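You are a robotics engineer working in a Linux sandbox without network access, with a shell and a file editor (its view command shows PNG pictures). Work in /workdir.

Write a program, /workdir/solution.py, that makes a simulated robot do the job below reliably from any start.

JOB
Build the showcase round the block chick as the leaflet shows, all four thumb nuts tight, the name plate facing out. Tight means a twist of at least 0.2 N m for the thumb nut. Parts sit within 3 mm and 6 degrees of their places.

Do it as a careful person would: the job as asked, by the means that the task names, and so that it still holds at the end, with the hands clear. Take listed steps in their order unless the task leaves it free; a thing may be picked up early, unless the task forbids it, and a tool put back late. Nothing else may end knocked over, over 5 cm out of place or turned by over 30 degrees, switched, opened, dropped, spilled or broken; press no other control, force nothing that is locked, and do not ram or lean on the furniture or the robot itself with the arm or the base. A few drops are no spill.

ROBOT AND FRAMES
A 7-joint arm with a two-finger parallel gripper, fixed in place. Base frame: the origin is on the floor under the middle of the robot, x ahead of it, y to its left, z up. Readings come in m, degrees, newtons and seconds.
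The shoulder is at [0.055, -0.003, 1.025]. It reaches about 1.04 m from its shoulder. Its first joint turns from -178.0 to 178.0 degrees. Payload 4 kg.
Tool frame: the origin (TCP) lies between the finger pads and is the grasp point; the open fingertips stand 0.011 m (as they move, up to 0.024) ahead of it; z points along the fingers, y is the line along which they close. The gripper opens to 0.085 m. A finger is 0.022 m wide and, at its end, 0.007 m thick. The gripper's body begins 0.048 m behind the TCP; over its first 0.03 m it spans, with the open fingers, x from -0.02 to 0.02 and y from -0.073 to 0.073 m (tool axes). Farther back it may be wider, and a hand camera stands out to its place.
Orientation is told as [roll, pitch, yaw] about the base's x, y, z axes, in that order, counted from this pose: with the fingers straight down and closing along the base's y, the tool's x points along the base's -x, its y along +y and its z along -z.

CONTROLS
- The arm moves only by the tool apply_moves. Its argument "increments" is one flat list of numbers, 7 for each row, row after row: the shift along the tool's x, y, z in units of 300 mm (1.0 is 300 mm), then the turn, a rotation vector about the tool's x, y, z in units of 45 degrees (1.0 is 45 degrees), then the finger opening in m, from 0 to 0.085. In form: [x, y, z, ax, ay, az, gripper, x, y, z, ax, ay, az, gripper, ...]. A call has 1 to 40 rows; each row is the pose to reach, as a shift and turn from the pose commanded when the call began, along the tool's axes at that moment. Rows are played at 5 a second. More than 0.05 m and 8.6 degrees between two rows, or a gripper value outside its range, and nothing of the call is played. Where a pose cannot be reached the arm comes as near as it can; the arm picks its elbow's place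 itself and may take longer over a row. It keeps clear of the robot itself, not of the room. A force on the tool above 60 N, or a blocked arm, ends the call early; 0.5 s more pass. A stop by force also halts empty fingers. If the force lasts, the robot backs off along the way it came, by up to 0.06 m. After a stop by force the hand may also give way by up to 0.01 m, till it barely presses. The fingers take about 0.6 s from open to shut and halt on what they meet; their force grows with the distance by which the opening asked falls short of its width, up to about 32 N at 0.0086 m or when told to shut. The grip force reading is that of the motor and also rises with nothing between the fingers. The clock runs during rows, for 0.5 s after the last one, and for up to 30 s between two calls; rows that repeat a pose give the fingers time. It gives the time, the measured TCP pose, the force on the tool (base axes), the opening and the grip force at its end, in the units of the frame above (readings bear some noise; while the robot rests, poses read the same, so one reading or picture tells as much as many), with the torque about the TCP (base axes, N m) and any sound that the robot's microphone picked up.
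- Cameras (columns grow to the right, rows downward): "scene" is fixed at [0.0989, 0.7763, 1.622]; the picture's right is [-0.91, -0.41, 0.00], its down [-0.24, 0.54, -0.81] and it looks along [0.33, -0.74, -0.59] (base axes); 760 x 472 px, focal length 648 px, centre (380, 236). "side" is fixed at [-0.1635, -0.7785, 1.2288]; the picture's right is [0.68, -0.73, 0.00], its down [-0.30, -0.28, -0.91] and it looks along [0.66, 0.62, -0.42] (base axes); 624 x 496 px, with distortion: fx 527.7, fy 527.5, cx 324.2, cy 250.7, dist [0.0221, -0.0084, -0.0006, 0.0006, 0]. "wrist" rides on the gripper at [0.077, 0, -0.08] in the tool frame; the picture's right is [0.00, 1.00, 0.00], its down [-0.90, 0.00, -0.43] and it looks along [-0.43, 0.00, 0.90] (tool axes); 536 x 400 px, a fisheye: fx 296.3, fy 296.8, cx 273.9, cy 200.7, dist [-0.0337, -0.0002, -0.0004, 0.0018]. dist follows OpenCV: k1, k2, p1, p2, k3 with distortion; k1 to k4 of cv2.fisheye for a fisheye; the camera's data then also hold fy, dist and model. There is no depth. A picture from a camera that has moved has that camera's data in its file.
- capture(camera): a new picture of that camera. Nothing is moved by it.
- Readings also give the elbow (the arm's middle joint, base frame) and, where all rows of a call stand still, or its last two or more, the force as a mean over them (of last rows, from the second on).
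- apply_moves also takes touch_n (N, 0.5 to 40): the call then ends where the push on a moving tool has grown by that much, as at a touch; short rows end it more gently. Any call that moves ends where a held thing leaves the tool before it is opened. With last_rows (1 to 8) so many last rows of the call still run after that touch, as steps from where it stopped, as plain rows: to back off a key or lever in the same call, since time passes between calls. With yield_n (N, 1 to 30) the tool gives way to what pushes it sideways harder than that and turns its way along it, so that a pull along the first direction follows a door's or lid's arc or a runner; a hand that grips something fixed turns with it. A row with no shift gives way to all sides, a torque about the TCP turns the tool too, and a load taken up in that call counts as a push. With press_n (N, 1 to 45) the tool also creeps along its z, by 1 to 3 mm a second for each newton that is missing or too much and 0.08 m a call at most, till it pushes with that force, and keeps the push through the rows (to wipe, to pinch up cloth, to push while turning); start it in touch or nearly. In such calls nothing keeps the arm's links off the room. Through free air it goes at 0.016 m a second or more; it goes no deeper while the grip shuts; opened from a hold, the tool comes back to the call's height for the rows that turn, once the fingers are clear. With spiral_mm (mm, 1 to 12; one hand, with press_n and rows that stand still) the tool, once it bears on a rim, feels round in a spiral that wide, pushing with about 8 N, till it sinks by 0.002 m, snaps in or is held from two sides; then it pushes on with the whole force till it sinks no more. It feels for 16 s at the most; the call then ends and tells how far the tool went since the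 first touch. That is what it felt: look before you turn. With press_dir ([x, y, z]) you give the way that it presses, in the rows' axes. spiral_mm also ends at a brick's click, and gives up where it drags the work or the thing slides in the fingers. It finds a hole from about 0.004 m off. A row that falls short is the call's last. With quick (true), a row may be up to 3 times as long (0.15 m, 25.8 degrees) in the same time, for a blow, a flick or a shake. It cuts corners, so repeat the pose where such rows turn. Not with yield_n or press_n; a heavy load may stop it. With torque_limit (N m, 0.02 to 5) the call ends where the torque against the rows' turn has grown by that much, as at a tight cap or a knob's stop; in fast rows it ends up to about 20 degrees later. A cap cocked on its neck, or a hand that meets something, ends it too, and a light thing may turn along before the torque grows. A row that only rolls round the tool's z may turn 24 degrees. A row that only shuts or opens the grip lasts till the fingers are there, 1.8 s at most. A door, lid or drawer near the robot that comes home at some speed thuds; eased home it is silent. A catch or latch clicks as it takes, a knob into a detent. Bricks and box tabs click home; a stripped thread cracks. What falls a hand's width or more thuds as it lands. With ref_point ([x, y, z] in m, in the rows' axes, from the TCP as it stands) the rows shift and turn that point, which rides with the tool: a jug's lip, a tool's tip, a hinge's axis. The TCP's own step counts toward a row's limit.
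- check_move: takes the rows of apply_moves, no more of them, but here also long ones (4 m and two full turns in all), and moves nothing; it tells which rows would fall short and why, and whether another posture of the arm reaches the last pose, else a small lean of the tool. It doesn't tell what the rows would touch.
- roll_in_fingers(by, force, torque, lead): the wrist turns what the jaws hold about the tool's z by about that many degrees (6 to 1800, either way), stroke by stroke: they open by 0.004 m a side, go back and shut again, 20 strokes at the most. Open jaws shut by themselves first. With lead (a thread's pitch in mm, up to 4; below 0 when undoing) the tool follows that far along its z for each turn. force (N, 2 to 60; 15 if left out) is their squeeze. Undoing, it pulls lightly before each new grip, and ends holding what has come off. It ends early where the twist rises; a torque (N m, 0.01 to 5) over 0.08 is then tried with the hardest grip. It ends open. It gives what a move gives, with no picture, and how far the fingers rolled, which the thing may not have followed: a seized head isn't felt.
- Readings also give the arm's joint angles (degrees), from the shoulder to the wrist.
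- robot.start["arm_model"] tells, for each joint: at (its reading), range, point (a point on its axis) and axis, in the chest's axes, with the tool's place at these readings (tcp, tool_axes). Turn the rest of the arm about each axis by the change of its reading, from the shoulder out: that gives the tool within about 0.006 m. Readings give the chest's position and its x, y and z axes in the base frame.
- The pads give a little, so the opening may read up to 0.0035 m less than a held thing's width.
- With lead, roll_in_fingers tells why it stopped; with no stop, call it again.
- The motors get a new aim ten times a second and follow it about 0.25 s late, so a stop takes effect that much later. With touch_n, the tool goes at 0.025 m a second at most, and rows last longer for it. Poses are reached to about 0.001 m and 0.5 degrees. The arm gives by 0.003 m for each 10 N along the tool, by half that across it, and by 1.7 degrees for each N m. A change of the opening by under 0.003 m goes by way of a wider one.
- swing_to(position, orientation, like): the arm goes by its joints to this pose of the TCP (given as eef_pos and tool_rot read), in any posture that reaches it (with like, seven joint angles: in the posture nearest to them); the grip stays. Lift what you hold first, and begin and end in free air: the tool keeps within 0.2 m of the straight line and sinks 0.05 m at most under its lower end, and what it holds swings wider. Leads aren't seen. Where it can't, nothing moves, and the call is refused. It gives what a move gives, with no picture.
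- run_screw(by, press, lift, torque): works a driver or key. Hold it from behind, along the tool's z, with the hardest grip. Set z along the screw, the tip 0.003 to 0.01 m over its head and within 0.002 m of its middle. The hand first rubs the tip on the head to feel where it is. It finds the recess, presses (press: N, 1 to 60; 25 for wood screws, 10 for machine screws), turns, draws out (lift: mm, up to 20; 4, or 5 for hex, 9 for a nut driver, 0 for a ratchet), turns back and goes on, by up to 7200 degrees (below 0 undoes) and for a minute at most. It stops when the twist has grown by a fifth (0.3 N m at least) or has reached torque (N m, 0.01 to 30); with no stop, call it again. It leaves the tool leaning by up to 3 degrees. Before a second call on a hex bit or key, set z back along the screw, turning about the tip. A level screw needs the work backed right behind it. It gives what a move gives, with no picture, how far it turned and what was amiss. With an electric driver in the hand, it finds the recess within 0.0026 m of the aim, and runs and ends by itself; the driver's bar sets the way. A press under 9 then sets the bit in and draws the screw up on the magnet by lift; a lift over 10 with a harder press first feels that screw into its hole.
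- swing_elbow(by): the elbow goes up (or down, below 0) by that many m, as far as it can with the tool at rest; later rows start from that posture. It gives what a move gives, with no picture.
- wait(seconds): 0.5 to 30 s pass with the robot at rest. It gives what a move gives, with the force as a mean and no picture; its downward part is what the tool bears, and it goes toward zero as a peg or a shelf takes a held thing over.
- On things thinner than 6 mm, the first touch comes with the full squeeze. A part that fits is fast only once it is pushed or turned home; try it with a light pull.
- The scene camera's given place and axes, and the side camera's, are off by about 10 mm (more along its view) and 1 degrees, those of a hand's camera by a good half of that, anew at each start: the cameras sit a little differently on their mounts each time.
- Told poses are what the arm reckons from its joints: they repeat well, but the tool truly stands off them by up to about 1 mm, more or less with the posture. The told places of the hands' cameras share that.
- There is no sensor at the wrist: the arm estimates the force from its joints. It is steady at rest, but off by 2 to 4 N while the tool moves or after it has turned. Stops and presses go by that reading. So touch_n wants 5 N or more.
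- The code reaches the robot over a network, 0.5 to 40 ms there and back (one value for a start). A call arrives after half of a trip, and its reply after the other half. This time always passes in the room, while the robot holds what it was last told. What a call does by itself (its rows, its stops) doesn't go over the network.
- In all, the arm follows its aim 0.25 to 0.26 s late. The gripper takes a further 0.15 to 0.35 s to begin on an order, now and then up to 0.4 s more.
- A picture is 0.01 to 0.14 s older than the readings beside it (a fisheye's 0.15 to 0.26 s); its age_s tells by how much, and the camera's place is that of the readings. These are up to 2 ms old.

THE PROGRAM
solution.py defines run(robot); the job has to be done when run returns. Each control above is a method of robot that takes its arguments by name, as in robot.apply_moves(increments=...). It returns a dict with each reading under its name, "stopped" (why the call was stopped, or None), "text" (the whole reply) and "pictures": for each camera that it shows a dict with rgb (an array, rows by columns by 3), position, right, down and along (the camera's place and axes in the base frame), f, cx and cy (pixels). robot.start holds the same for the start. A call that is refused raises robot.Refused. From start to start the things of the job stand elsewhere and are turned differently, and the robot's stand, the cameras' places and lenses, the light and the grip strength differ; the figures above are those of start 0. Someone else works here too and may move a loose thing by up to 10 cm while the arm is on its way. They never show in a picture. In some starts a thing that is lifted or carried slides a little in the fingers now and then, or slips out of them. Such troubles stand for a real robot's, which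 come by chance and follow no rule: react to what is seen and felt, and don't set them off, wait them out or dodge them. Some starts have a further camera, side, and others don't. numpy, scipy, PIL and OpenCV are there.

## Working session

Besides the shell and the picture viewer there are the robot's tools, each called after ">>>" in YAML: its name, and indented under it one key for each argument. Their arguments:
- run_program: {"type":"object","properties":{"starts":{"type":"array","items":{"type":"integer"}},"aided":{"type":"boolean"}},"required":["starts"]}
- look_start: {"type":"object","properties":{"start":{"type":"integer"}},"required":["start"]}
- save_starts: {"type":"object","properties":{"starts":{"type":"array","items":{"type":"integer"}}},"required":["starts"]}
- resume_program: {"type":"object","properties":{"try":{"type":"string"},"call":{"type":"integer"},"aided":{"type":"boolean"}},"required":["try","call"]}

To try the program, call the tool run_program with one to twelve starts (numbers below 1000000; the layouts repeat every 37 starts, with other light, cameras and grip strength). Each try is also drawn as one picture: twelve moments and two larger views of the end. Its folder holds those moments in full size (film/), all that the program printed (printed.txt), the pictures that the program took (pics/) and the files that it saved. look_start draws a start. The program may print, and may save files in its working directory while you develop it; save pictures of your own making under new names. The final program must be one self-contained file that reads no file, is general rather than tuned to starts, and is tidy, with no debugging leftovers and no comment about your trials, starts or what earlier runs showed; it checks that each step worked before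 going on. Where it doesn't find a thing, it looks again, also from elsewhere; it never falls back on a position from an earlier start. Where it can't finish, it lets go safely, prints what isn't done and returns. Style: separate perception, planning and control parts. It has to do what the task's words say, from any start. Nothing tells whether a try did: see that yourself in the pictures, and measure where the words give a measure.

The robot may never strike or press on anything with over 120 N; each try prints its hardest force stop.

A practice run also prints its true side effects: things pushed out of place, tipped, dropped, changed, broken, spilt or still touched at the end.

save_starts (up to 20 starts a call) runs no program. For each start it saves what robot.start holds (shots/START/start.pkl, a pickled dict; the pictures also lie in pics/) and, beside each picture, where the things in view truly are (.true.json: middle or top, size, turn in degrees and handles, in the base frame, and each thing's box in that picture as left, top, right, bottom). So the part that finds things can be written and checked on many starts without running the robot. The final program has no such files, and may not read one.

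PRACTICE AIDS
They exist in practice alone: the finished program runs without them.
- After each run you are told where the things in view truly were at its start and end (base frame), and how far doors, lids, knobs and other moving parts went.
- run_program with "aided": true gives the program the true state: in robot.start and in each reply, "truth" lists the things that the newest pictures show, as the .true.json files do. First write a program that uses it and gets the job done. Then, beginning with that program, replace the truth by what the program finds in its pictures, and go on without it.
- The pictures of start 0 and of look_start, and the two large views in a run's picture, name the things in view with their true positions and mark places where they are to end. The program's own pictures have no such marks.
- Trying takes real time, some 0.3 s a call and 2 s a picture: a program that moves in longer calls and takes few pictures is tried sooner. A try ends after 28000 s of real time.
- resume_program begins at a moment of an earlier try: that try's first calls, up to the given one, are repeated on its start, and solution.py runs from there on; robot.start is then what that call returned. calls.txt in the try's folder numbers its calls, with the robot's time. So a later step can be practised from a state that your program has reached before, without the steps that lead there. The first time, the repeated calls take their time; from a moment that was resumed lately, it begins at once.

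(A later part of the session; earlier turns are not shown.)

```bash
cd /workdir; cat src/30_perception.py
```

```text
# ======================================================================== perception

MAT_COLOUR = np.array([84.0, 106.0, 132.0])
NOMINAL_MAT_HEIGHT = 0.75

# Expected errors of a pose: its shift along (m) and its turn about (degrees) the three axes.
FLAT = (0.01, 0.01, 1e-5, 1e-3, 1e-3, 10)
LOOSE = (0.01, 0.01, 0.005, 15, 15, 15)
NEARLY_FLAT = (0.01, 0.01, 0.001, 0.7, 0.7, 10)
IN_RACK = (0.003, 0.003, 3e-4, 1, 1, 0.5)
ON_EDGE = (0.003, 5e-4, 3e-4, 0.5, 0.05, 0.5)
ON_BASE = (1e-3, 1e-3, 1e-5, 1e-3, 1e-3, 1)
# The same for a held part, along the tool's axes.
FIRM = (1e-3, 2e-4, 3e-4, 0.2, 0.3, 0.5)
SLID = (1.5e-3, 2e-4, 4e-3, 0.3, 2, 0.7)
HANGING = (2e-3, 1e-3, 4e-3, 2, 5, 1)


class Part:
    """A thing at a pose. riders: the shapes that are mounted on it, each with its pose in the part's frame."""

    def __init__(self, shape, place, riders=(), held=False, fallen=False):
        self.shape, self.pose, self.riders, self.held, self.fallen = shape, place, list(riders), held, fallen
        self.quality, self.edges_seen = 0.0, 0
        self.home, self.pinches = place, []  # where it last stood, and the tool poses that were tried on it after a fall

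    def at(self, place):
        return Part(self.shape, place, self.riders, self.held, self.fallen)

    @property
    def edges(self):
        return self.shape.held_edges if self.held else self.shape.fallen_edges if self.fallen else self.shape.edges

    @property
    def members(self):
        return [self, *(Part(shape, self.pose @ local) for shape, local in self.riders)]

    @property
    def position(self):
        return self.pose[:3, 3]

    @property
    def middle(self):
        return carry(self.pose, self.shape.height / 2 * UP)

    @property
    def recognised(self):
        return self.quality >= (0.42 if self.riders else self.shape.agreement)

    def merit(self, edges_due):
        """The share of its edges that were found, less where the pose hides some that ought to show."""
        return self.quality * min(1, self.edges_seen / max(1, edges_due))


class Camera:
    """What all pictures of the wrist camera share: the error of its mount and its colour balance."""

    def __init__(self):
        self.mount = np.eye(4)
        self.gains = np.ones(3, np.float32)

    def balance(self, views):
        """Sets the gains by the mat, which is the bluest large thing in the pictures."""
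        pixels, blue = (np.array(values) for values in zip(*((view.rgb, blueness(view.rgb)) for view in views)))
        self.gains = np.float32(MAT_COLOUR / np.median(pixels[blue > np.percentile(blue, 88) - 0.04], 0))
        for view in views:
            view.develop()


class View:
    """A picture of the wrist camera, a fisheye."""

    def __init__(self, picture, camera, opening):
        self.camera, self.rgb = camera, picture["rgb"]
        left, _, right = np.linalg.svd(np.array([picture["right"], picture["down"], picture["along"]], float).T)
        self.told = pose(picture["position"], left @ right)
        self.focal = np.array([picture["f"], picture.get("fy", picture["f"])])
        self.centre = np.array([picture["cx"], picture["cy"]])
        self.distortion = np.array(picture["dist"])
        self.opening = opening
        self.develop()

    @property
    def frame(self):
        return self.told @ self.camera.mount

    def develop(self):
        rgb = np.float32(self.rgb) * self.camera.gains
        self.image = np.dstack([rgb, 400 * (rgb[..., 1] - rgb[..., 2]) / (rgb.sum(2) + 60)])
        self.colours = {}
        self.free = self.clear_of_fingers()

    def clear_of_fingers(self):
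        free = np.zeros(self.rgb.shape[:2], np.uint8)
        cv2.circle(free[:-6], tuple(int(c) for c in self.centre), 295, 1, -1)
        axes = np.array([[0, 1, 0], np.cross(CAMERA_AXIS, [0, 1, 0]), CAMERA_AXIS]).T
        tool = self.told @ inverse(pose(CAMERA_PLACE, axes))
        for corners in hand_corners(self.opening, self.opening)[:4].reshape(-1, 8, 3):
            cv2.fillConvexPoly(free, cv2.convexHull(self.project(carry(tool, corners)).astype(np.int32)), 0)
        return cv2.erode(free, np.ones((7, 7)), borderValue=0).astype(np.float32)

    def project(self, points):
        local = carry(inverse(self.frame), points)
        radius = np.hypot(local[..., 0], local[..., 1]) + 1e-12
        angle = np.arctan2(radius, local[..., 2])
        bent = angle * np.polyval([*self.distortion[::-1], 1], np.minimum(angle, 1.3) ** 2)
        return self.centre + self.focal * local[..., :2] * (bent / radius)[..., None]

    def colour(self, name):
        """How well each pixel has the named colour, from 0 to 1."""
        if name not in self.colours:
            red, green, blue, _ = cv2.split(cv2.GaussianBlur(self.image, (0, 0), 0.6))
            total = red + green + blue + 20
            redness, yellowness = (red - green) / total, (green - blue) / total
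            grey = ramp(np.hypot(redness + 0.007, yellowness), 0.04, 0.02)
            self.colours[name] = {
                "blue": lambda: ramp(yellowness, -0.025, -0.05) * ramp(redness, 0, -0.025),
                "dark": lambda: grey * ramp(total, 460, 380),
                "white": lambda: grey * ramp(total, 360, 440),
                "brown": lambda: ramp(abs(redness - 0.11), 0.07, 0.045) * ramp(abs(yellowness - 0.09), 0.07, 0.05),
                "gold": lambda: ramp(yellowness, 0.1, 0.14) * ramp(yellowness - redness, 0.03, 0.07),
                "red": lambda: ramp(redness - yellowness, 0.1, 0.2),
                "mint": lambda: ramp(redness, -0.01, -0.025) * ramp(yellowness, -0.03, -0.01) * ramp(total, 460, 580),
                "green": lambda: ramp(abs(redness + 0.095), 0.078, 0.05) * ramp(yellowness, -0.03, -0.005) * ramp(total, 250, 330),
            }[name]().astype(np.float32)
        return self.colours[name]


def blueness(rgb):
    red, green, blue = cv2.split(cv2.GaussianBlur(np.float32(rgb), (0, 0), 1))
    return (blue - red) / (red + green + blue + 30)


def sample(image, pixels, how=cv2.INTER_LINEAR):
    pixels = np.float32(pixels)
    if pixels.ndim == 2:
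        return sample(image, pixels[None], how)[0]
    return cv2.remap(image, pixels[..., 0], pixels[..., 1], how)


def pierced(solids, eye, points, beyond=False):
    """Which of the lines from the eye to the points (or on beyond them) pass through one of the solids."""
    way = (points - eye + 1e-9)[:, None]
    lower, upper = (solids[:, 0:6:2] - eye) / way, (solids[:, 1:6:2] - eye) / way
    enter, leave = np.minimum(lower, upper).max(2), np.maximum(lower, upper).min(2)
    offset = eye[:2] - (solids[:, 0:4:2] + solids[:, 1:4:2]) / 2
    square = np.sum(way[..., :2] ** 2, 2)
    nearest = -np.sum(way[..., :2] * offset, 2) / square
    spare = nearest ** 2 - (np.sum(offset ** 2, 1) - ((solids[:, 1] - solids[:, 0]) / 2) ** 2) / square
    half = np.where(solids[:, 6] > 0, np.sign(spare) * np.sqrt(abs(spare)), np.inf)
    enter, leave = np.maximum(enter, nearest - half), np.minimum(leave, nearest + half)
    return np.any((enter < leave) & (beyond | (enter < 1)), 1)


def unhidden(view, points, parts):
    eye = view.frame[:3, 3]
    shown = sample(view.free, view.project(points)) > 0.99
    for part in parts:
        if shown.any() and (part.held or not part.shape.clear):
            back = inverse(part.pose)
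            shown[shown] = ~pierced(part.shape.solids, carry(back, eye), carry(back, points[shown]))
    return shown


def visible_edges(view, part, others):
    edges, eye = part.edges, carry(inverse(part.pose), view.frame[:3, 3])
    sight = eye - edges[:, :3]
    first, second = (np.sum(sight * edges[:, k:k + 3], 1) / np.linalg.norm(sight, axis=1) for k in (3, 6))
    shows = (first * second < 0) | ((first > 0) & (edges[:, 13] > 0))
    edges = edges[shows & (np.hypot(first, second) > (0.05 if part.held else 0.25))]
    if len(edges) and part.shape.one_colour:
        edges = edges[~pierced(part.shape.solids, eye, edges[:, :3] + 1.5 * MM * (edges[:, 3:6] + edges[:, 6:9]), True)]
    if len(edges):
        sight = eye - edges[:, :3]
        lifted = edges[:, :3] + 1.5 * MM * sight / np.linalg.norm(sight, axis=1)[:, None] + 0.2 * MM * edges[:, 6:9]
        edges = edges[unhidden(view, carry(part.pose, lifted), {part, *others})]
    return edges


def measure_edges(view, part, others, reach):
    """Seeks the part's edges within reach pixels of where they are expected.

    Gives for each visible sample its point, the pixels that it moves across the edge for each metre
    along the base's axes, and how many pixels off the edge lies (nan where there is none).
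    """
    edges = visible_edges(view, part, others)
    if not len(edges):
        return np.zeros((0, 3)), np.zeros((0, 3)), np.zeros(0)
    points, axes = carry(part.pose, edges[:, :3]), part.pose[:3, :3]
    pixels = view.project(points)
    slopes = np.stack([view.project(points + 1e-5 * step) - pixels for step in np.eye(3)], 2) / 1e-5
    along = np.einsum("nij,nj->ni", slopes, np.cross(edges[:, 3:6], edges[:, 6:9]) @ axes.T)
    along /= np.linalg.norm(along, axis=1)[:, None] + 1e-9
    across = along[:, ::-1] * (-1, 1)
    across *= np.sign(np.einsum("ni,nij,nj->n", across, slopes, edges[:, 6:9] @ axes.T))[:, None]
    steps = np.arange(-reach - 1, reach + 1.01, 0.5)
    line = pixels[:, None] + steps[:, None] * across[:, None]
    profile = sum(sample(view.image, line + k * along[:, None], cv2.INTER_CUBIC) for k in (-1, 0, 1)) / 3
    change, mix, steps = profile[:, :-2] - profile[:, 2:], edges[:, 9:13], steps[1:-1]
    fall = np.where(mix.any(1)[:, None], np.einsum("nsc,nc->ns", change, mix), 0.6 * np.linalg.norm(change, axis=2))
    peaks = (fall[:, 1:-1] >= fall[:, :-2]) & (fall[:, 1:-1] >= fall[:, 2:])
    best = 1 + np.argmax(peaks * fall[:, 1:-1] * np.exp(-0.5 * (steps[1:-1] / reach) ** 2), 1)
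    before, peak, after = (fall[np.arange(len(edges)), best + k] for k in (-1, 0, 1))
    offsets = steps[best] + 0.25 * (before - after) / np.minimum(before - 2 * peak + after, -1e-6)
    found = (peak > 4) & (peak >= before) & (peak >= after)
    return points, np.einsum("ni,nij->nj", across, slopes), np.where(found, offsets, np.nan)


def marks_seen(part, views):
    """How well the part's marks show their colour, from 0 to 1."""
    if not part.shape.marks:
        return 0
    colour, points = part.shape.marks
    points = carry(part.pose, np.array(points) * MM)
    values = np.concatenate([sample(view.colour(colour), view.project(points))[unhidden(view, points, [part])] for view in views])
    return values.sum() / (len(values) + 1)


def lettering(plate, view):
    """The share of dark print on the front of the name plate."""
    x, z = np.meshgrid(np.arange(-26, 26, 0.5), np.arange(9, 24, 0.5))
    face = carry(plate.pose, np.stack([x, 0 * x - 2.3, z], -1) * MM)
    brightness = sample(view.image, view.project(face))[..., :2].sum(2)
    return np.mean(brightness < 0.82 * np.percentile(brightness, 75, axis=0))


def hole_shows(nut, view):
    """Whether the picture shows a dark hole on top of a nut, which then lies upside down."""
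    x, y = np.meshgrid(*[np.arange(-10, 10.1, 0.5)] * 2)
    top = carry(nut.pose, nut.shape.height / 2 * UP) + np.stack([x, y, 0 * x + 7], -1) * MM
    brightness = cv2.GaussianBlur(sample(view.image, view.project(top))[..., :2].sum(2), (0, 0), 1.5)
    filled = cv2.morphologyEx(brightness, cv2.MORPH_CLOSE, cv2.getStructuringElement(cv2.MORPH_ELLIPSE, (17, 17)))
    return np.min((brightness / (filled + 1))[np.hypot(x, y) < 4.5]) < 0.55


def twist(values):
    return pose(values[:3], Rotation.from_rotvec(values[3:6]).as_matrix())


def robust_solution(jacobian, offsets, weights, spread, so_far, scale):
    step = np.zeros(len(spread))
    for _ in range(5):
        weighted = jacobian.T * weights / (1 + ((offsets - jacobian @ step) / scale) ** 2)
        step = np.linalg.solve(weighted @ jacobian + np.diag(spread ** -2.0), weighted @ offsets - so_far / spread ** 2)
    return step


def fit(parts, views, others=(), errors=FLAT, reaches=(6, 4, 2.5, 2), axes=np.eye(3), calibrate=False):
    """Moves the parts till their edges agree with the pictures, and notes each one's share of edges found.

    errors hold along the given axes. With calibrate, the camera's mount and the parts' common height are fitted too.
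    """
    to_radians = np.array([1, 1, 1, *np.radians([1, 1, 1])])
    shared = np.array([0.005] * 3 + [0.01] * 3 + [0.02]) * (1 if calibrate else 1e-6)
    posture = np.array([5e-4] * 3 + [1e-3] * 3) * (1 if len(views) > 1 else 1e-4)
    spread = np.concatenate([np.tile(errors * to_radians, len(parts)), np.tile(posture, len(views)), shared])
    so_far, first_view = np.zeros(len(spread)), 6 * len(parts)
    for reach in reaches:
        rows, owners = [], []
        members = [(p, member) for p, part in enumerate(parts) for member in part.members]
        for p, member in members:
            for v, view in enumerate(views):
                points, slopes, offsets = measure_edges(view, member, [*(each for _, each in members), *others], reach)
                eye, eye_axes = view.frame[:3, 3], view.frame[:3, :3]
                row = np.zeros((len(points), len(spread) + 2))
                row[:, 6 * p:6 * p + 6] = np.hstack([slopes @ axes, np.cross(points - parts[p].position, slopes) @ axes])
                row[:, -9:-3] = -np.hstack([slopes @ eye_axes, np.cross(points - eye, slopes) @ eye_axes])
                row[:, first_view + 6 * v:first_view + 6 * v + 6] = row[:, -9:-3]
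                row[:, -3], row[:, -2], row[:, -1] = slopes[:, 2], offsets, 4 * min(1, 25 / max(1, len(points)))
                rows.append(row)
                owners += [p] * len(points)
        rows, owners = np.vstack(rows), np.array(owners)
        found = rows[np.isfinite(rows[:, -2])]
        step = robust_solution(found[:, :-2], found[:, -2], found[:, -1], spread, so_far, reach / 4)
        step_of_parts = step[:first_view].reshape(-1, 6)
        so_far[:first_view] += step[:first_view]
        so_far[-7:] += step[-7:]
        agree = np.nan_to_num(abs(rows[:, -2] - rows[:, :-2] @ step), nan=9) < 1
        for p, (part, values) in enumerate(zip(parts, step_of_parts)):
            turn = twist(np.concatenate([axes @ values[:3], axes @ values[3:]]))
            part.pose = pose(part.position + turn[:3, 3] + step[-1] * UP, turn[:3, :3] @ part.pose[:3, :3])
            part.edges_seen = np.sum(owners == p)
            part.quality = agree[owners == p].sum() / max(12, part.edges_seen)
        if calibrate:
            views[0].camera.mount = views[0].camera.mount @ twist(step[-7:-1])


class Map:
    """The table from above: the mean of what the pictures show at a given height over each cell."""

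    def __init__(self, views, frame, half, cell=0.002):
        self.views, self.frame, self.cell = views, frame, cell
        x, y = np.meshgrid(*(np.arange(-h, h, cell) for h in half))
        self.cells = carry(frame, np.stack([x, y, 0 * x], -1))
        self.layers = {}

    def layer(self, colour, height):
        if (colour, height) not in self.layers:
            points, total, weight = self.cells + height * MM * UP, 0, 1e-6
            for view in self.views:
                pixels = view.project(points)
                share = sample(view.free, pixels) / np.sum((points - view.frame[:3, 3]) ** 2, 2)
                total, weight = total + share * sample(view.colour(colour), pixels), weight + share
            self.layers[colour, height] = np.float32(total / weight)
        return self.layers[colour, height]

    def matches(self, shape, count, yaws=None):
        """The poses at which the shape's pattern fits best, with their scores, the best first."""
        half = int((shape.radius + 0.02) / self.cell)
        x, y = np.meshgrid(*[np.arange(-half, half + 1) * self.cell / MM] * 2)
        if yaws is None:
            yaws = np.arange(0, max(1, shape.repeat), np.clip(np.degrees(1.5 * self.cell / shape.radius), 2.5, 15))
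        best, best_yaw = np.full(self.cells.shape[:2], -1.0), np.zeros(self.cells.shape[:2])
        for yaw in yaws:
            cos, sin, score = np.cos(np.radians(yaw)), np.sin(np.radians(yaw)), 0
            for colour, height, weight, region in shape.pattern:
                kernel = np.float32(region(cos * x + sin * y, cos * y - sin * x))
                score = score + cv2.filter2D(self.layer(colour, height), -1, kernel * weight / kernel.sum(),
                                             borderType=cv2.BORDER_CONSTANT)
            best_yaw[score > best] = yaw
            best = np.maximum(best, score)
        found = []
        for _ in range(count):
            cell = np.unravel_index(best.argmax(), best.shape)
            found.append((best[cell], upright(self.cells[cell], yaw_of(self.frame) + best_yaw[cell])))
            best[np.linalg.norm(self.cells - self.cells[cell], axis=2) < 0.022] = -1
        return found


class Volume:
    """The space over the tray: how well the pictures agree that each cell lies in a patch of a shape's colour.

    What the known parts account for is left out.
    """

    CELL = 3 * MM

    def __init__(self, views, tray, shape, known):
        colour, width = shape.patches
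        bounds = (-TRAY_HALF[0] - 70, TRAY_HALF[0] + 70), (-TRAY_HALF[1] - 70, TRAY_HALF[1] + 45), (-12, 140)
        axes = [np.arange(low * MM, high * MM, self.CELL) for low, high in bounds]
        self.shape, self.origin = shape, tray @ pose([axis[0] for axis in axes])
        cells = carry(tray, np.stack(np.meshgrid(*axes, indexing="ij"), -1)).reshape(len(axes[0]), -1, 3)
        known = np.vstack([carry(part.pose, part.shape.fallen_edges[:, :3]) for part in known])
        total, weight = 0, 7
        for view in views:
            patches, free = cv2.morphologyEx(view.colour(colour), cv2.MORPH_TOPHAT, np.ones((width, width))), view.free.copy()
            for pixel in view.project(known).astype(int).tolist():
                cv2.circle(free, pixel, 7, 0, -1)
            pixels = view.project(cells)
            share = sample(free, pixels) / np.sum((cells - view.frame[:3, 3]) ** 2, 2)
            total, weight = total + share * sample(patches, pixels), weight + share
        self.values = np.float32(total / weight).reshape([len(axis) for axis in axes]) ** 2

    def score(self, values, edges, turns, middles):
        """How sharply the colour ends at the edges of the shape's upper faces, at each of the poses."""
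        middle, axes = self.shape.height / 2 * UP, turns.as_matrix().transpose(0, 2, 1)
        faces, outwards = np.vstack([edges[:, 3:6], edges[:, 6:9]]), np.vstack([edges[:, 6:9], edges[:, 3:6]])
        contrast = 0
        for sign, offset in ((1, -MM if self.shape.clear else -3 * MM), (-1, 7 * MM)):
            points = (np.tile(edges[:, :3], (2, 1)) - middle + offset * outwards) @ axes + middles[:, None]
            cells = np.moveaxis(np.int32(points / self.CELL + 0.5), -1, 0)
            contrast = contrast + sign * values.flat[np.ravel_multi_index(cells, values.shape, "clip")]
        weights = ramp(axes[..., 2] @ faces.T, *((-0.6, 0.3) if self.shape.clear else (0.2, 0.8)))
        lowest = np.min(axes[..., 2] @ (self.shape.corners - middle).T, 1) + middles[:, 2]
        return np.sum(weights * contrast, 1) / np.sqrt(weights.sum(1) + 1) * ramp(lowest, -0.01, 0) * ramp(lowest, 0.07, 0.04)

    def matches(self, count):
        """The poses that score best, by a random search that goes on from the best of each round."""
        shape, trials = self.shape, 30000
        edges, middle = RANDOM.permutation(shape.fallen_edges)[:64], shape.height / 2 * UP
        blurred = gaussian_filter(self.values, 1.2)
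        odds = np.maximum(blurred - gaussian_filter(self.values, 4), 0).ravel().astype(float) ** 2 + 1e-12
        cells = np.unravel_index(RANDOM.choice(odds.size, trials, p=odds / odds.sum()), blurred.shape)
        turns = Rotation.from_quat(RANDOM.normal(size=(trials, 4)))
        middles = np.transpose(cells) * self.CELL - turns.apply(RANDOM.choice(edges[:, :3], trials) - middle)
        for values, kept, stride in ((blurred, 3000, 10), (blurred, 1000, 5), (self.values, 300, 2.5)):
            scores = self.score(values, edges, turns, middles)
            best = np.argsort(-scores)[:kept]
            turns, middles, scores = turns[best], middles[best], scores[best]
            for _ in range(25):
                steps = RANDOM.normal(size=(kept, 6)) * stride * RANDOM.random((kept, 1))
                tried = Rotation.from_rotvec(1.5 * steps[:, 3:], degrees=True) * turns, middles + steps[:, :3] * MM
                gain = np.maximum(self.score(values, edges, *tried) - scores, 0)
                turns[gain > 0], middles[gain > 0], scores = tried[0][gain > 0], tried[1][gain > 0], scores + gain
        found = []
        for k in np.argsort(-scores):
            place = self.origin @ pose(middles[k], turns[k].as_matrix()) @ pose(-middle)
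            if len(found) < count and all(mismatch(shape, place, other) > 10 * MM for other in found):
                found.append(place)
        return found


def turned_over(shape, place):
    return pivoted(place, about("x", 180), shape.height / 2 * UP)


def mismatch(shape, first, second):
    """How far apart the corners of a shape are at two poses, whichever corner is taken for which."""
    return cKDTree(carry(first, shape.corners)).query(carry(second, shape.corners))[0].max()


def rough_tray(picture):
    """The tray's pose to within some centimetres: its mat is the bluest large thing in a fixed camera's picture."""
    x, y = np.meshgrid(*[np.arange(-1.1, 1.1, 0.005)] * 2)
    cells = np.stack([x, y, 0 * x + NOMINAL_MAT_HEIGHT], -1)
    local = (cells - picture["position"]) @ np.array([picture["right"], picture["down"], picture["along"]]).T
    pixels = local[..., :2] / np.maximum(local[..., 2:], 1e-3) * picture["f"] + (picture["cx"], picture["cy"])
    blue = blueness(picture["rgb"])
    mat = cells[sample(np.float32(blue > np.percentile(blue, 96) - 0.05), pixels) > 0.5]
    options = []
    for yaw in np.arange(0, 180, 1.5):
        turned = carry(about("z", -yaw), mat)
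        counts = np.histogram2d(turned[:, 0], turned[:, 1], bins=320, range=[(-1.6, 1.6)] * 2)[0]
        size = (TRAY_HALF[1] // 5 - 1, TRAY_HALF[0] // 5)
        cover = cv2.GaussianBlur(cv2.boxFilter(np.float32(counts), -1, size, normalize=False), (0, 0), 1.5)
        middle = np.array(np.unravel_index(cover.argmax(), cover.shape)) * 0.01 - 1.595
        options.append((cover.max(), about("z", yaw) @ pose((*middle, NOMINAL_MAT_HEIGHT))))
    tray = max(options, key=lambda option: option[0])[1]
    return tray if tray[:2, 1] @ tray[:2, 3] > 0 else tray @ about("z", 180)
```

```bash
cd /workdir; cat src/35_scene.py; cat tmp/lib.py; cat tmp/show.py
```

```text
class Scene:
    """What is known of the table: the tray, its holders and the parts."""

    KIT = ((BASE, 1), (LID, 1), (TURNTABLE, 1), (POST, 4), (PANE, 4), (BEARING, 1), (CHICK, 1), (PLATE, 1), (NUT, 4))

    def __init__(self, tray):
        self.tray = Part(TRAY, tray)
        self.camera = Camera()
        self.calibrated = False
        self.parts, self.holders = [], []
        self.plate_back = tray[:3, 1]  # the way that the back of the name plate is taken to face

    @property
    def base(self):
        return self.all(BASE)[0]

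    @property
    def things(self):
        return self.without(None)

    def without(self, part):
        return [self.tray, *self.holders, *(member for other in self.parts if other is not part for member in other.members)]

    def all(self, shape):
        return [part for part in self.parts if part.shape is shape]

    def missing(self):
        return [shape for shape, count in self.KIT if len(self.all(shape)) < count]

    def outside(self, points):
        """How far the points lie outside the mat (below 0: inside)."""
        local = carry(inverse(self.tray.pose), points)[..., :2]
        return np.max(abs(local) - np.array(TRAY_HALF) * MM, -1)

    def ground(self, points):
        return self.tray.position[2] - MAT_OVER_TABLE * MM * (self.outside(points) > 2 * MM)

    def chart(self, views, cell=0.002, height=0.0):
        return Map(views, raised(self.tray.pose, height), np.array(TRAY_HALF) * MM + 0.14, cell)

    def calibrate(self, views):
        """Finds the tray, and the camera's mount and the mat's height from the big flat parts."""
        self.camera.balance(views)
        chart = Map(views, self.tray.pose, (0.62, 0.38), 0.004)
        self.tray.pose = chart.matches(TRAY, 1, np.arange(-15, 15.1, 1.5))[0][1]
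        lid, turntable, base = (Part(shape, chart.matches(shape, 1)[0][1]) for shape in (LID, TURNTABLE, BASE))
        fit([lid, turntable, base], views, reaches=(12, 9, 6, 4, 3, 2), calibrate=True)
        for view in views:
            view.develop()
        self.tray.pose = pose([*self.tray.position[:2], lid.position[2]], self.tray.pose[:3, :3])
        fit([self.tray], views, [lid, turntable, base])
        self.calibrated = self.tray.recognised and sum(part.recognised for part in (lid, turntable, base)) >= 2

    def take_stock(self, views):
        """Finds the parts that are still missing."""
        coarse, fine = self.chart(views, 0.004), self.chart(views)
        for shape, count in self.KIT:
            if len(self.all(shape)) < count:
                self.parts += self.find(shape, count - len(self.all(shape)), coarse if shape.radius > 0.07 else fine)

    def recalibrate(self, views):
        level = [part for part in self.parts if part.shape not in (NUT, CHICK, PLATE) and self.lies_flat(part)]
        before = level[0].position[2]
        fit(level, views, self.things, reaches=(3, 2, 2), calibrate=True)
        self.tray.pose = raised(self.tray.pose, level[0].position[2] - before)
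        for part in self.parts:
            if part not in level:
                part.pose = raised(part.pose, level[0].position[2] - before)
                fit([part], views, self.things, reaches=(3, 2))

    def add_holders(self):
        self.holders = [Part(HOLDERS[part.shape], part.pose) for part in self.parts if part.shape in HOLDERS]

    def lies_flat(self, part):
        return tilt_of(part.pose) < 0.3 and abs(part.position[2] - self.tray.position[2]) < 0.5 * MM

    def find(self, shape, count, chart):
        """Up to count parts of this shape that are not among the known ones."""
        found = []
        for score, place in chart.matches(shape, count + 7):
            if len(found) == count or score < 0.12:
                break
            if self.taken(Part(shape, place), found):
                continue
            turns = (0, 90, 180, 270) if shape in (BASE, CHICK) else (0, 22, 45, 67) if shape is POST else (0,)
            if shape is PLATE and place[:3, 1] @ self.plate_back < 0:
                turns = (180,)
            part = self.settle(shape, [place @ about("z", turn) for turn in turns], chart.views)
            if part.recognised and not self.taken(part, found):
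                found.append(part)
        return found

    def taken(self, part, found=()):
        """Whether a find is only another sight of a known part."""
        for other in [*self.parts, *found]:
            local, bounds = carry(inverse(other.pose), part.middle)[:2], other.shape.solids[:, :4]
            if not other.held and np.all((local > bounds[:, ::2].min(0) - 5 * MM) & (local < bounds[:, 1::2].max(0) + 5 * MM)):
                return True
        return False

    def settle(self, shape, starts, views):
        """The best fit from these starts: standing on the ground, or tipped where that agrees better."""
        def tried(place, errors, reaches):
            part = Part(shape, place)
            fit([part], views, self.things, errors, reaches)
            return part

        def merit(part, edges_due=1):
            return part.merit(edges_due) + 0.4 * marks_seen(part, views)

        def merit_tipped(part):
            return merit(part, 0.85 * flat.edges_seen)

        middle = pose(shape.height / 2 * UP)
        views = [view for view in views if shape.radius > 0.07 or unhidden(view, (starts[0] @ middle)[None, :3, 3], [])[0]] or views
        flat = max((tried(upright([*place[:2, 3], self.ground(place[:3, 3])], yaw_of(place)), FLAT, (6, 4, 2.5, 2))
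                    for place in starts), key=merit)
        if len(views) < 2 or shape in (*HOLDERS, LID):
            return flat
        if shape is BASE:
            tipped = tried(flat.pose, NEARLY_FLAT, (4, 3, 2))
            return tipped if tilt_of(tipped.pose) > 0.5 and tipped.quality > flat.quality + 0.02 else flat
        if flat.quality > shape.agreement + 0.2 and not self.on_rim(flat):
            return flat
        tips = [np.eye(4)] + [about(axis, angle) for axis in "xy" for angle in (-30, 30)]
        starts = [flat.pose @ about("z", turn) @ middle @ tip @ inverse(middle)
                  for turn in ((0, 90, 180, 270) if shape.repeat else (0,)) for tip in tips]
        rough = sorted((tried(place, LOOSE, (8, 5, 3)) for place in starts), key=merit_tipped)
        tipped = max((tried(part.pose, LOOSE, (4, 2.5, 2, 2)) for part in rough[-3:]), key=merit_tipped)
        return tipped if tilt_of(tipped.pose) > 5 and merit_tipped(tipped) > merit(flat) + 0.04 else flat

    def on_rim(self, part):
        return abs(self.outside(part.position) - 2 * MM) < part.shape.radius + 5 * MM

    def find_again(self, part, views):
        """Gives a part that was lost the pose at which the pictures show it; False if they don't."""
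        self.parts.remove(part)
        if part.riders:
            found = self.find_build(part, views)
        elif part.shape.patches:
            found = self.find_tall(part, views)
        else:
            found = self.find(part.shape, 1, self.chart(views))
        if found and part.shape is NUT and np.mean([hole_shows(found[0], view) for view in views if unhidden(view, found[0].middle[None], self.things)[0]]) > 0.5:
            found = [Part(NUT, turned_over(NUT, found[0].pose), fallen=True)]
            fit(found, views, self.things, FLAT, (4, 3, 2))
        self.parts.append(part)
        if found:
            part.pose, part.fallen = found[0].pose, found[0].fallen
        return bool(found)

    def find_tall(self, lost, views):
        """A post or a pane: one that stands or, given many pictures, one that leans or lies anyhow."""
        def tried(place, errors=LOOSE, reaches=(8, 5, 3, 2, 2)):
            part = Part(shape, place, fallen=True)
            fit([part], views, self.things + rims, errors, reaches)
            return part

        def best_of(parts):
            edges_due = 0.8 * max(part.edges_seen for part in parts)
            return max(parts, key=lambda part: part.merit(edges_due))

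        shape, thorough, rims = lost.shape, len(views) > 5, []
        for pane in self.all(PANE) if thorough and shape is PANE else []:
            pane.pose = best_of([tried(pane.pose @ about("x", lean), IN_RACK, (3, 2, 2)) for lean in (0, 4, -4)]).pose
        rims = [Part(PANE_RIM, pane.pose) for pane in self.all(PANE)]
        standing = self.find(shape, 1, self.chart(views))
        starts = [part.pose for part in standing]
        if thorough:
            tips = [about("z", turn) @ about("x", 22) @ about("z", spin - turn) for turn in range(0, 360, 45) for spin in (0, 45)]
            tops = [place for _, place in self.chart(views).matches(shape, 8) if shape is POST and not self.taken(Part(shape, place))]
            starts += [pivoted(place, tip, shape.height * UP) for place in tops[:1] for tip in tips]
            starts += Volume(views, self.tray.pose, shape, [each for part in self.parts for each in part.members]).matches(6)
        if not starts:
            return []
        best = best_of([tried(place) for place in starts])
        for _ in range(12 * thorough):
            nudge = twist(RANDOM.normal(size=6) * np.repeat([3 * MM, 0.07], 3))
            best = best_of([best, tried(pivoted(best.pose, nudge, shape.height / 2 * UP), reaches=(5, 3, 2, 2))])
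        ends = [best.pose, turned_over(shape, best.pose)]
        weights = (1, 1, 8 if abs(best.pose[2, 2]) > 0.5 else 0)
        best.pose = min(ends, key=lambda place: np.linalg.norm((place[:3, 3] - lost.home[:3, 3]) * weights))
        if standing and best.quality > 0.4 and mismatch(shape, standing[0].pose, best.pose) < 8 * MM:
            return standing
        return [best] if thorough and best.quality > 0.5 else []

    def find_build(self, base, views):
        """The base with what is mounted on it, sought by the lid where that is on."""
        shape, local = next((rider for rider in base.riders if rider[0] is LID), (BASE, np.eye(4)))
        trials = [base.at(place @ about("z", turn) @ inverse(local))
                  for _, place in self.chart(views, 0.004, local[2, 3]).matches(shape, 2) for turn in range(0, 360, 90)]
        for trial in trials:
            fit([trial], views, self.things, FLAT, (9, 6, 4, 2.5, 2))
        best = max(trials, key=lambda trial: trial.quality)
        return [best] if best.recognised else []

    def confirm(self, part, view):
        """Follows the part in a new picture; False if it isn't about where it was."""
        trial = part.at(part.pose)
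        fit([trial], [view], self.without(part), FLAT, (8, 5, 3, 2, 2))
        if trial.recognised and distance(trial.pose, part.pose) < 8 * MM:
            part.pose = trial.pose
            return True
        return False

    def sight(self, shape, local, view):
        """The pose at which the picture shows a shape that is to be at this place on the base; None if it doesn't."""
        place = self.base.pose @ local
        others = [thing for thing in self.things if thing.shape is not shape or distance(thing.pose, place) > 10 * MM]
        trials = [Part(shape, place @ pose((x * MM, y * MM, 0))) for x, y in ((0, 0), (2, 0), (0, 2), (-2, 0), (0, -2))]
        for trial in trials:
            fit([trial], [view], others, ON_BASE, (4, 3, 2, 2))
        best = max(trials, key=lambda trial: trial.quality - 0.04 * distance(trial.pose, place) / MM)
        return best.pose if best.recognised and distance(best.pose, place) < 3.5 * MM else None

    def locate(self, seat, view):
        """The seat's pose as the picture shows it: by the things that guide the part in, else by the whole build.

        Rod tips are too small to be trusted unless the build is seen as well.
        """
        if self.confirm(self.base, view):
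            place = self.by_guides(seat, view)
            return self.base.pose @ seat.local if place is None else place
        return None if any(shape is ROD_TIP for shape, _ in seat.guides) else self.by_guides(seat, view)

    def by_guides(self, seat, view):
        sights = [(self.sight(shape, local, view), (self.base.pose @ local)[:3, 3]) for shape, local in seat.guides]
        pairs = np.array([(expected, seen[:3, 3]) for seen, expected in sights if seen is not None])
        if not len(pairs):
            return None
        middles = pairs.mean(0)
        before, after = (pairs - middles).transpose(1, 0, 2)
        turn = np.degrees(np.sum(np.cross(before, after)[:, 2]) / (np.sum(before ** 2) + 1e-9))
        return upright(middles[1], turn) @ shifted(self.base.pose @ seat.local, -middles[0])


def see_in_hand(part, view, tool, others=()):
    """The pose of a held part, which may have slid or turned between the pads; None if it can't be made out."""
    def tried(drop, turn, errors, reaches=(9, 6, 4, 2.5, 2, 2)):
        pads = backed(tool, -0.01)
        trial = part.at(raised(pads @ about("y", turn) @ inverse(pads) @ part.pose, -drop))
        fit([trial], [view], others, errors, reaches, tool[:3, :3])
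        return trial

    def merit(trial):
        moved = distance(trial.pose, part.pose) / MM + np.linalg.norm(turn_between(trial.pose, part.pose))
        risen = max(0, trial.position[2] - part.position[2]) / MM
        return trial.merit(0.8 * firm.edges_seen) - 0.002 * moved - 0.02 * risen

    firm = best = tried(0, 0, FIRM, (5, 3, 2, 2))
    drops = np.arange(0, min(33, part.shape.height / MM), 4)
    for enough, errors, turns in ((0.88, SLID, (0,)), (0.65, HANGING, range(-24, 25, 6))):
        if merit(best) < enough and part.shape is not NUT:
            slid = max((tried(drop * MM, turn, errors) for drop in drops for turn in turns), key=merit)
            best = slid if merit(slid) > merit(best) + 0.1 else best
    return best.pose if merit(best) > 0.45 else None


def see_between_fingers(pane, view, others):
    """The pose of a pane that stands on the mat between the fingers, somewhere along its length."""
    trials = [pane.at(pane.pose @ pose((x * MM, 0, 0))) for x in range(-28, 29, 4)]
    for trial in trials:
        fit([trial], [view], others, ON_EDGE, axes=pane.pose[:3, :3])
    edges_due = np.median([trial.edges_seen for trial in trials])
    return max(trials, key=lambda trial: trial.merit(edges_due) - 0.002 * distance(trial.pose, pane.pose) / MM).pose
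import glob,json,pickle,time,sys
exec(''.join(open(f).read() for f in sorted(glob.glob('/workdir/src/*.py'))))
np.set_printoptions(precision=2,suppress=True,linewidth=170)
def truth(s): return json.load(open(glob.glob(f'/workdir/shots/{s%37}/pics/*scene*.true.json')[0]))['things']
def start(s): return pickle.load(open(f'/workdir/shots/{s%37}/start.pkl','rb'))
def load(pat,cam):
    V=[]
    for f in sorted(glob.glob(pat)):
        r=pickle.load(open(f,'rb')); p=r['pictures']['wrist']; a=r.get('arm') or p.get('arm') or {'opening':0.085}
        v=View(p,cam,a['opening']); v.arm=a; v.truth=r.get('truth'); v.name=f.split('/')[-1][:-4]; V.append(v)
    return V
def draw(v,parts,others=(),sc=2,half=None):
    im=cv2.resize(np.clip(v.image[...,:3]*(0.6+0.4*v.free[...,None]),0,255).astype(np.uint8)[:,:,::-1],None,fx=sc,fy=sc,interpolation=cv2.INTER_CUBIC); A=[]
    for part in parts:
        P,_,o=measure_edges(v,part,[*parts,*others],2)
        if not len(P): continue
        uv=(v.project(P)+0.5)*sc-0.5; A.append(uv)
        for p,e in zip(uv,o): cv2.circle(im,(int(p[0]*16),int(p[1]*16)),14,(0,255,0) if abs(e)<1 else (255,0,255),-1,cv2.LINE_AA,4)
    if half:
        c=np.vstack(A).mean(0) if A else np.array([half,half]); im=cv2.getRectSubPix(im,(2*half,2*half),(float(c[0]),float(c[1])))
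    return im
def mosaic(ims,cols,f='/workdir/tmp/m.png'):
    ims=list(ims)
    while len(ims)%cols: ims.append(ims[0]*0)
    cv2.imwrite(f,np.vstack([np.hstack(ims[i:i+cols]) for i in range(0,len(ims),cols)]))
def mountstr(c): return str(np.r_[c.mount[:3,3]*1000,Rotation.from_matrix(c.mount[:3,:3]).as_rotvec(degrees=True)])
def persp(v,c,half,n=260,parts=()):
    pos=v.frame[:3,3]; d=c-pos; D=np.linalg.norm(d); d/=D; r=np.cross(d,[0,0,1.]); r/=np.linalg.norm(r); dn=np.cross(d,r)
    g=np.linspace(-half,half,n); X,Y=np.meshgrid(g,g); P=c+X[...,None]*r+Y[...,None]*dn
    im=np.clip(sample(v.image,v.project(P),cv2.INTER_CUBIC)[...,:3],0,255).astype(np.uint8)[:,:,::-1].copy()
    for part in parts:
        Q,_,o=measure_edges(v,part,parts,2); Q=Q-pos; Q=Q*(D/(Q@d))[:,None]
        for x,y,e in zip(Q@r,Q@dn,o): cv2.circle(im,(int((x/half+1)/2*(n-1)*16),int((y/half+1)/2*(n-1)*16)),16,(0,255,0) if abs(e)<1 else (255,0,255),-1,cv2.LINE_AA,4)
    cv2.putText(im,'az%d el%d d%d'%(np.degrees(np.arctan2(-d[1],-d[0])),np.degrees(np.arcsin(-d[2])),D*1000),(4,14),0,0.5,(255,0,255),1); return im
def zoom(V,c,half,k=6,parts=(),n=260):
    c=np.array(c,float); L=sorted((np.linalg.norm(c-v.frame[:3,3]),i) for i,v in enumerate(V) if sample(v.free,v.project(c[None]))[0]>0.5)
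    ims=[persp(V[i],c,half,n,parts) for _,i in L[:k]]
    return ims+[np.zeros((n,n,3),np.uint8)]*(k-len(ims))
NAMES=dict(base=BASE,lid=LID,turntable=TURNTABLE,post=POST,pane=PANE,bearing=BEARING,plate=PLATE,nut=NUT,chick=CHICK)
def trueparts(T):
    out=[]
    for t in T:
        for n,sh in NAMES.items():
            if n in t['name']: p=Part(sh,upright([*t['centre'][:2],t['centre'][2]-sh.height/2],t['yaw'])@pose([0,{'base':0.01,'chick':-0.004}.get(n,0),0])); p.t=t; out.append(p)
    return out
def calibrated(s,pat=None):
    cam=Camera(); V=load(pat or f'/workdir/runs/008_start{s}/v*.pkl',cam); cam.balance(V); parts=trueparts(truth(s))
    big=[p for p in parts if p.shape in(BASE,LID,TURNTABLE)]; fit(big,V,reaches=(12,9,6,4,3,2,2),calibrate=True,errors=(1e-3,1e-3,1e-5,1e-3,1e-3,1))
    return cam,V,parts

def tune(make,par,cases,rounds=3,errors=FLAT):
    """cases: (part, views, others); Gauss-Newton on the dimensions by finite differences of a robust score"""
    def score(par):
        sh=make(**par); t=[]
        for p,V,O in cases:
            q=Part(sh,p.pose.copy()); fit([q],V,O,errors=errors,reaches=(2.5,2.5))
            t+=[np.exp(-0.5*(np.nan_to_num(measure_edges(v,q,O,2.5)[2],nan=9)/0.6)**2) for v in V]
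        return np.concatenate(t).mean()
    best=score(par); print('start',round(best,3))
    for d in (2,1,0.5,0.25)[-rounds:]:
        for k in par:
            for sg in (1,-1):
                while True:
                    t=dict(par); t[k]+=sg*d; s=score(t)
                    if s>best+1e-4: best,par=s,t
                    else: break
    print(round(best,3),par); return par
def near(V,p,k=8):
    return sorted([v for v in V if sample(v.free,v.project(p.position[None]))[0]>0.5],key=lambda v:np.linalg.norm(v.frame[:3,3]-p.position))[:k]
def run_views(d,pat='v*'):
    cam=Camera(); V=[]
    for f in sorted(glob.glob(f'/workdir/runs/{d}/{pat}.pkl')):
        r=pickle.load(open(f,'rb')); st=r['state']; v=View(r['pictures']['wrist'],cam,r['arm']['opening']); v.state=st; v.truth=r['truth']; v.name=f.split('/')[-1][:-4]; V.append(v)
    last=pickle.load(open(sorted(glob.glob(f'/workdir/runs/{d}/v*.pkl'))[-1],'rb'))['state']; cam.mount=last['mount']; cam.gains=last['gains']
    for v in V: v.develop()
    return V
def scene_of(v):
    st=v.state; sc=Scene(st['tray']); sc.camera=v.camera; sc.calibrated=True
    for n,p,pl,h in sorted(st['parts'],key=lambda r:r[2]):
        if pl: sc.base.riders.append((NAMES[n],inverse(sc.base.pose)@p)) if sc.all(BASE) else 0
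        else: sc.parts.append(Part(NAMES[n],p,held=h))
    sc.holders=[Part(HOLDERS[NAMES[n]],p) for n,p in st['holders']]; return sc
def terr(part,T):
    T=T['things'] if isinstance(T,dict) else T
    C=[t for t in T if any(k in t['name'] and s is part.shape for k,s in NAMES.items())]
    if not C: return np.full(3,np.nan),0
    c=carry(part.pose,[0,{BASE:-0.01,CHICK:0.004}.get(part.shape,0),part.shape.height/2]); t=min(C,key=lambda t:np.linalg.norm(t['centre']-c))
    return (c-t['centre'])*1000,t['tilt']
exec(open('tmp/lib.py').read())
ims=[]
for a in sys.argv[2:]:
    d,n=a.split(':'); r=pickle.load(open(glob.glob(f'runs/{d}/v{int(n):03d}*.pkl')[0],'rb')); im=r['pictures']['wrist']['rgb'][:,:,::-1].copy()
    cv2.putText(im,a,(4,16),0,0.6,(255,0,255),1); ims.append(im)
mosaic(ims,int(sys.argv[1]))
```

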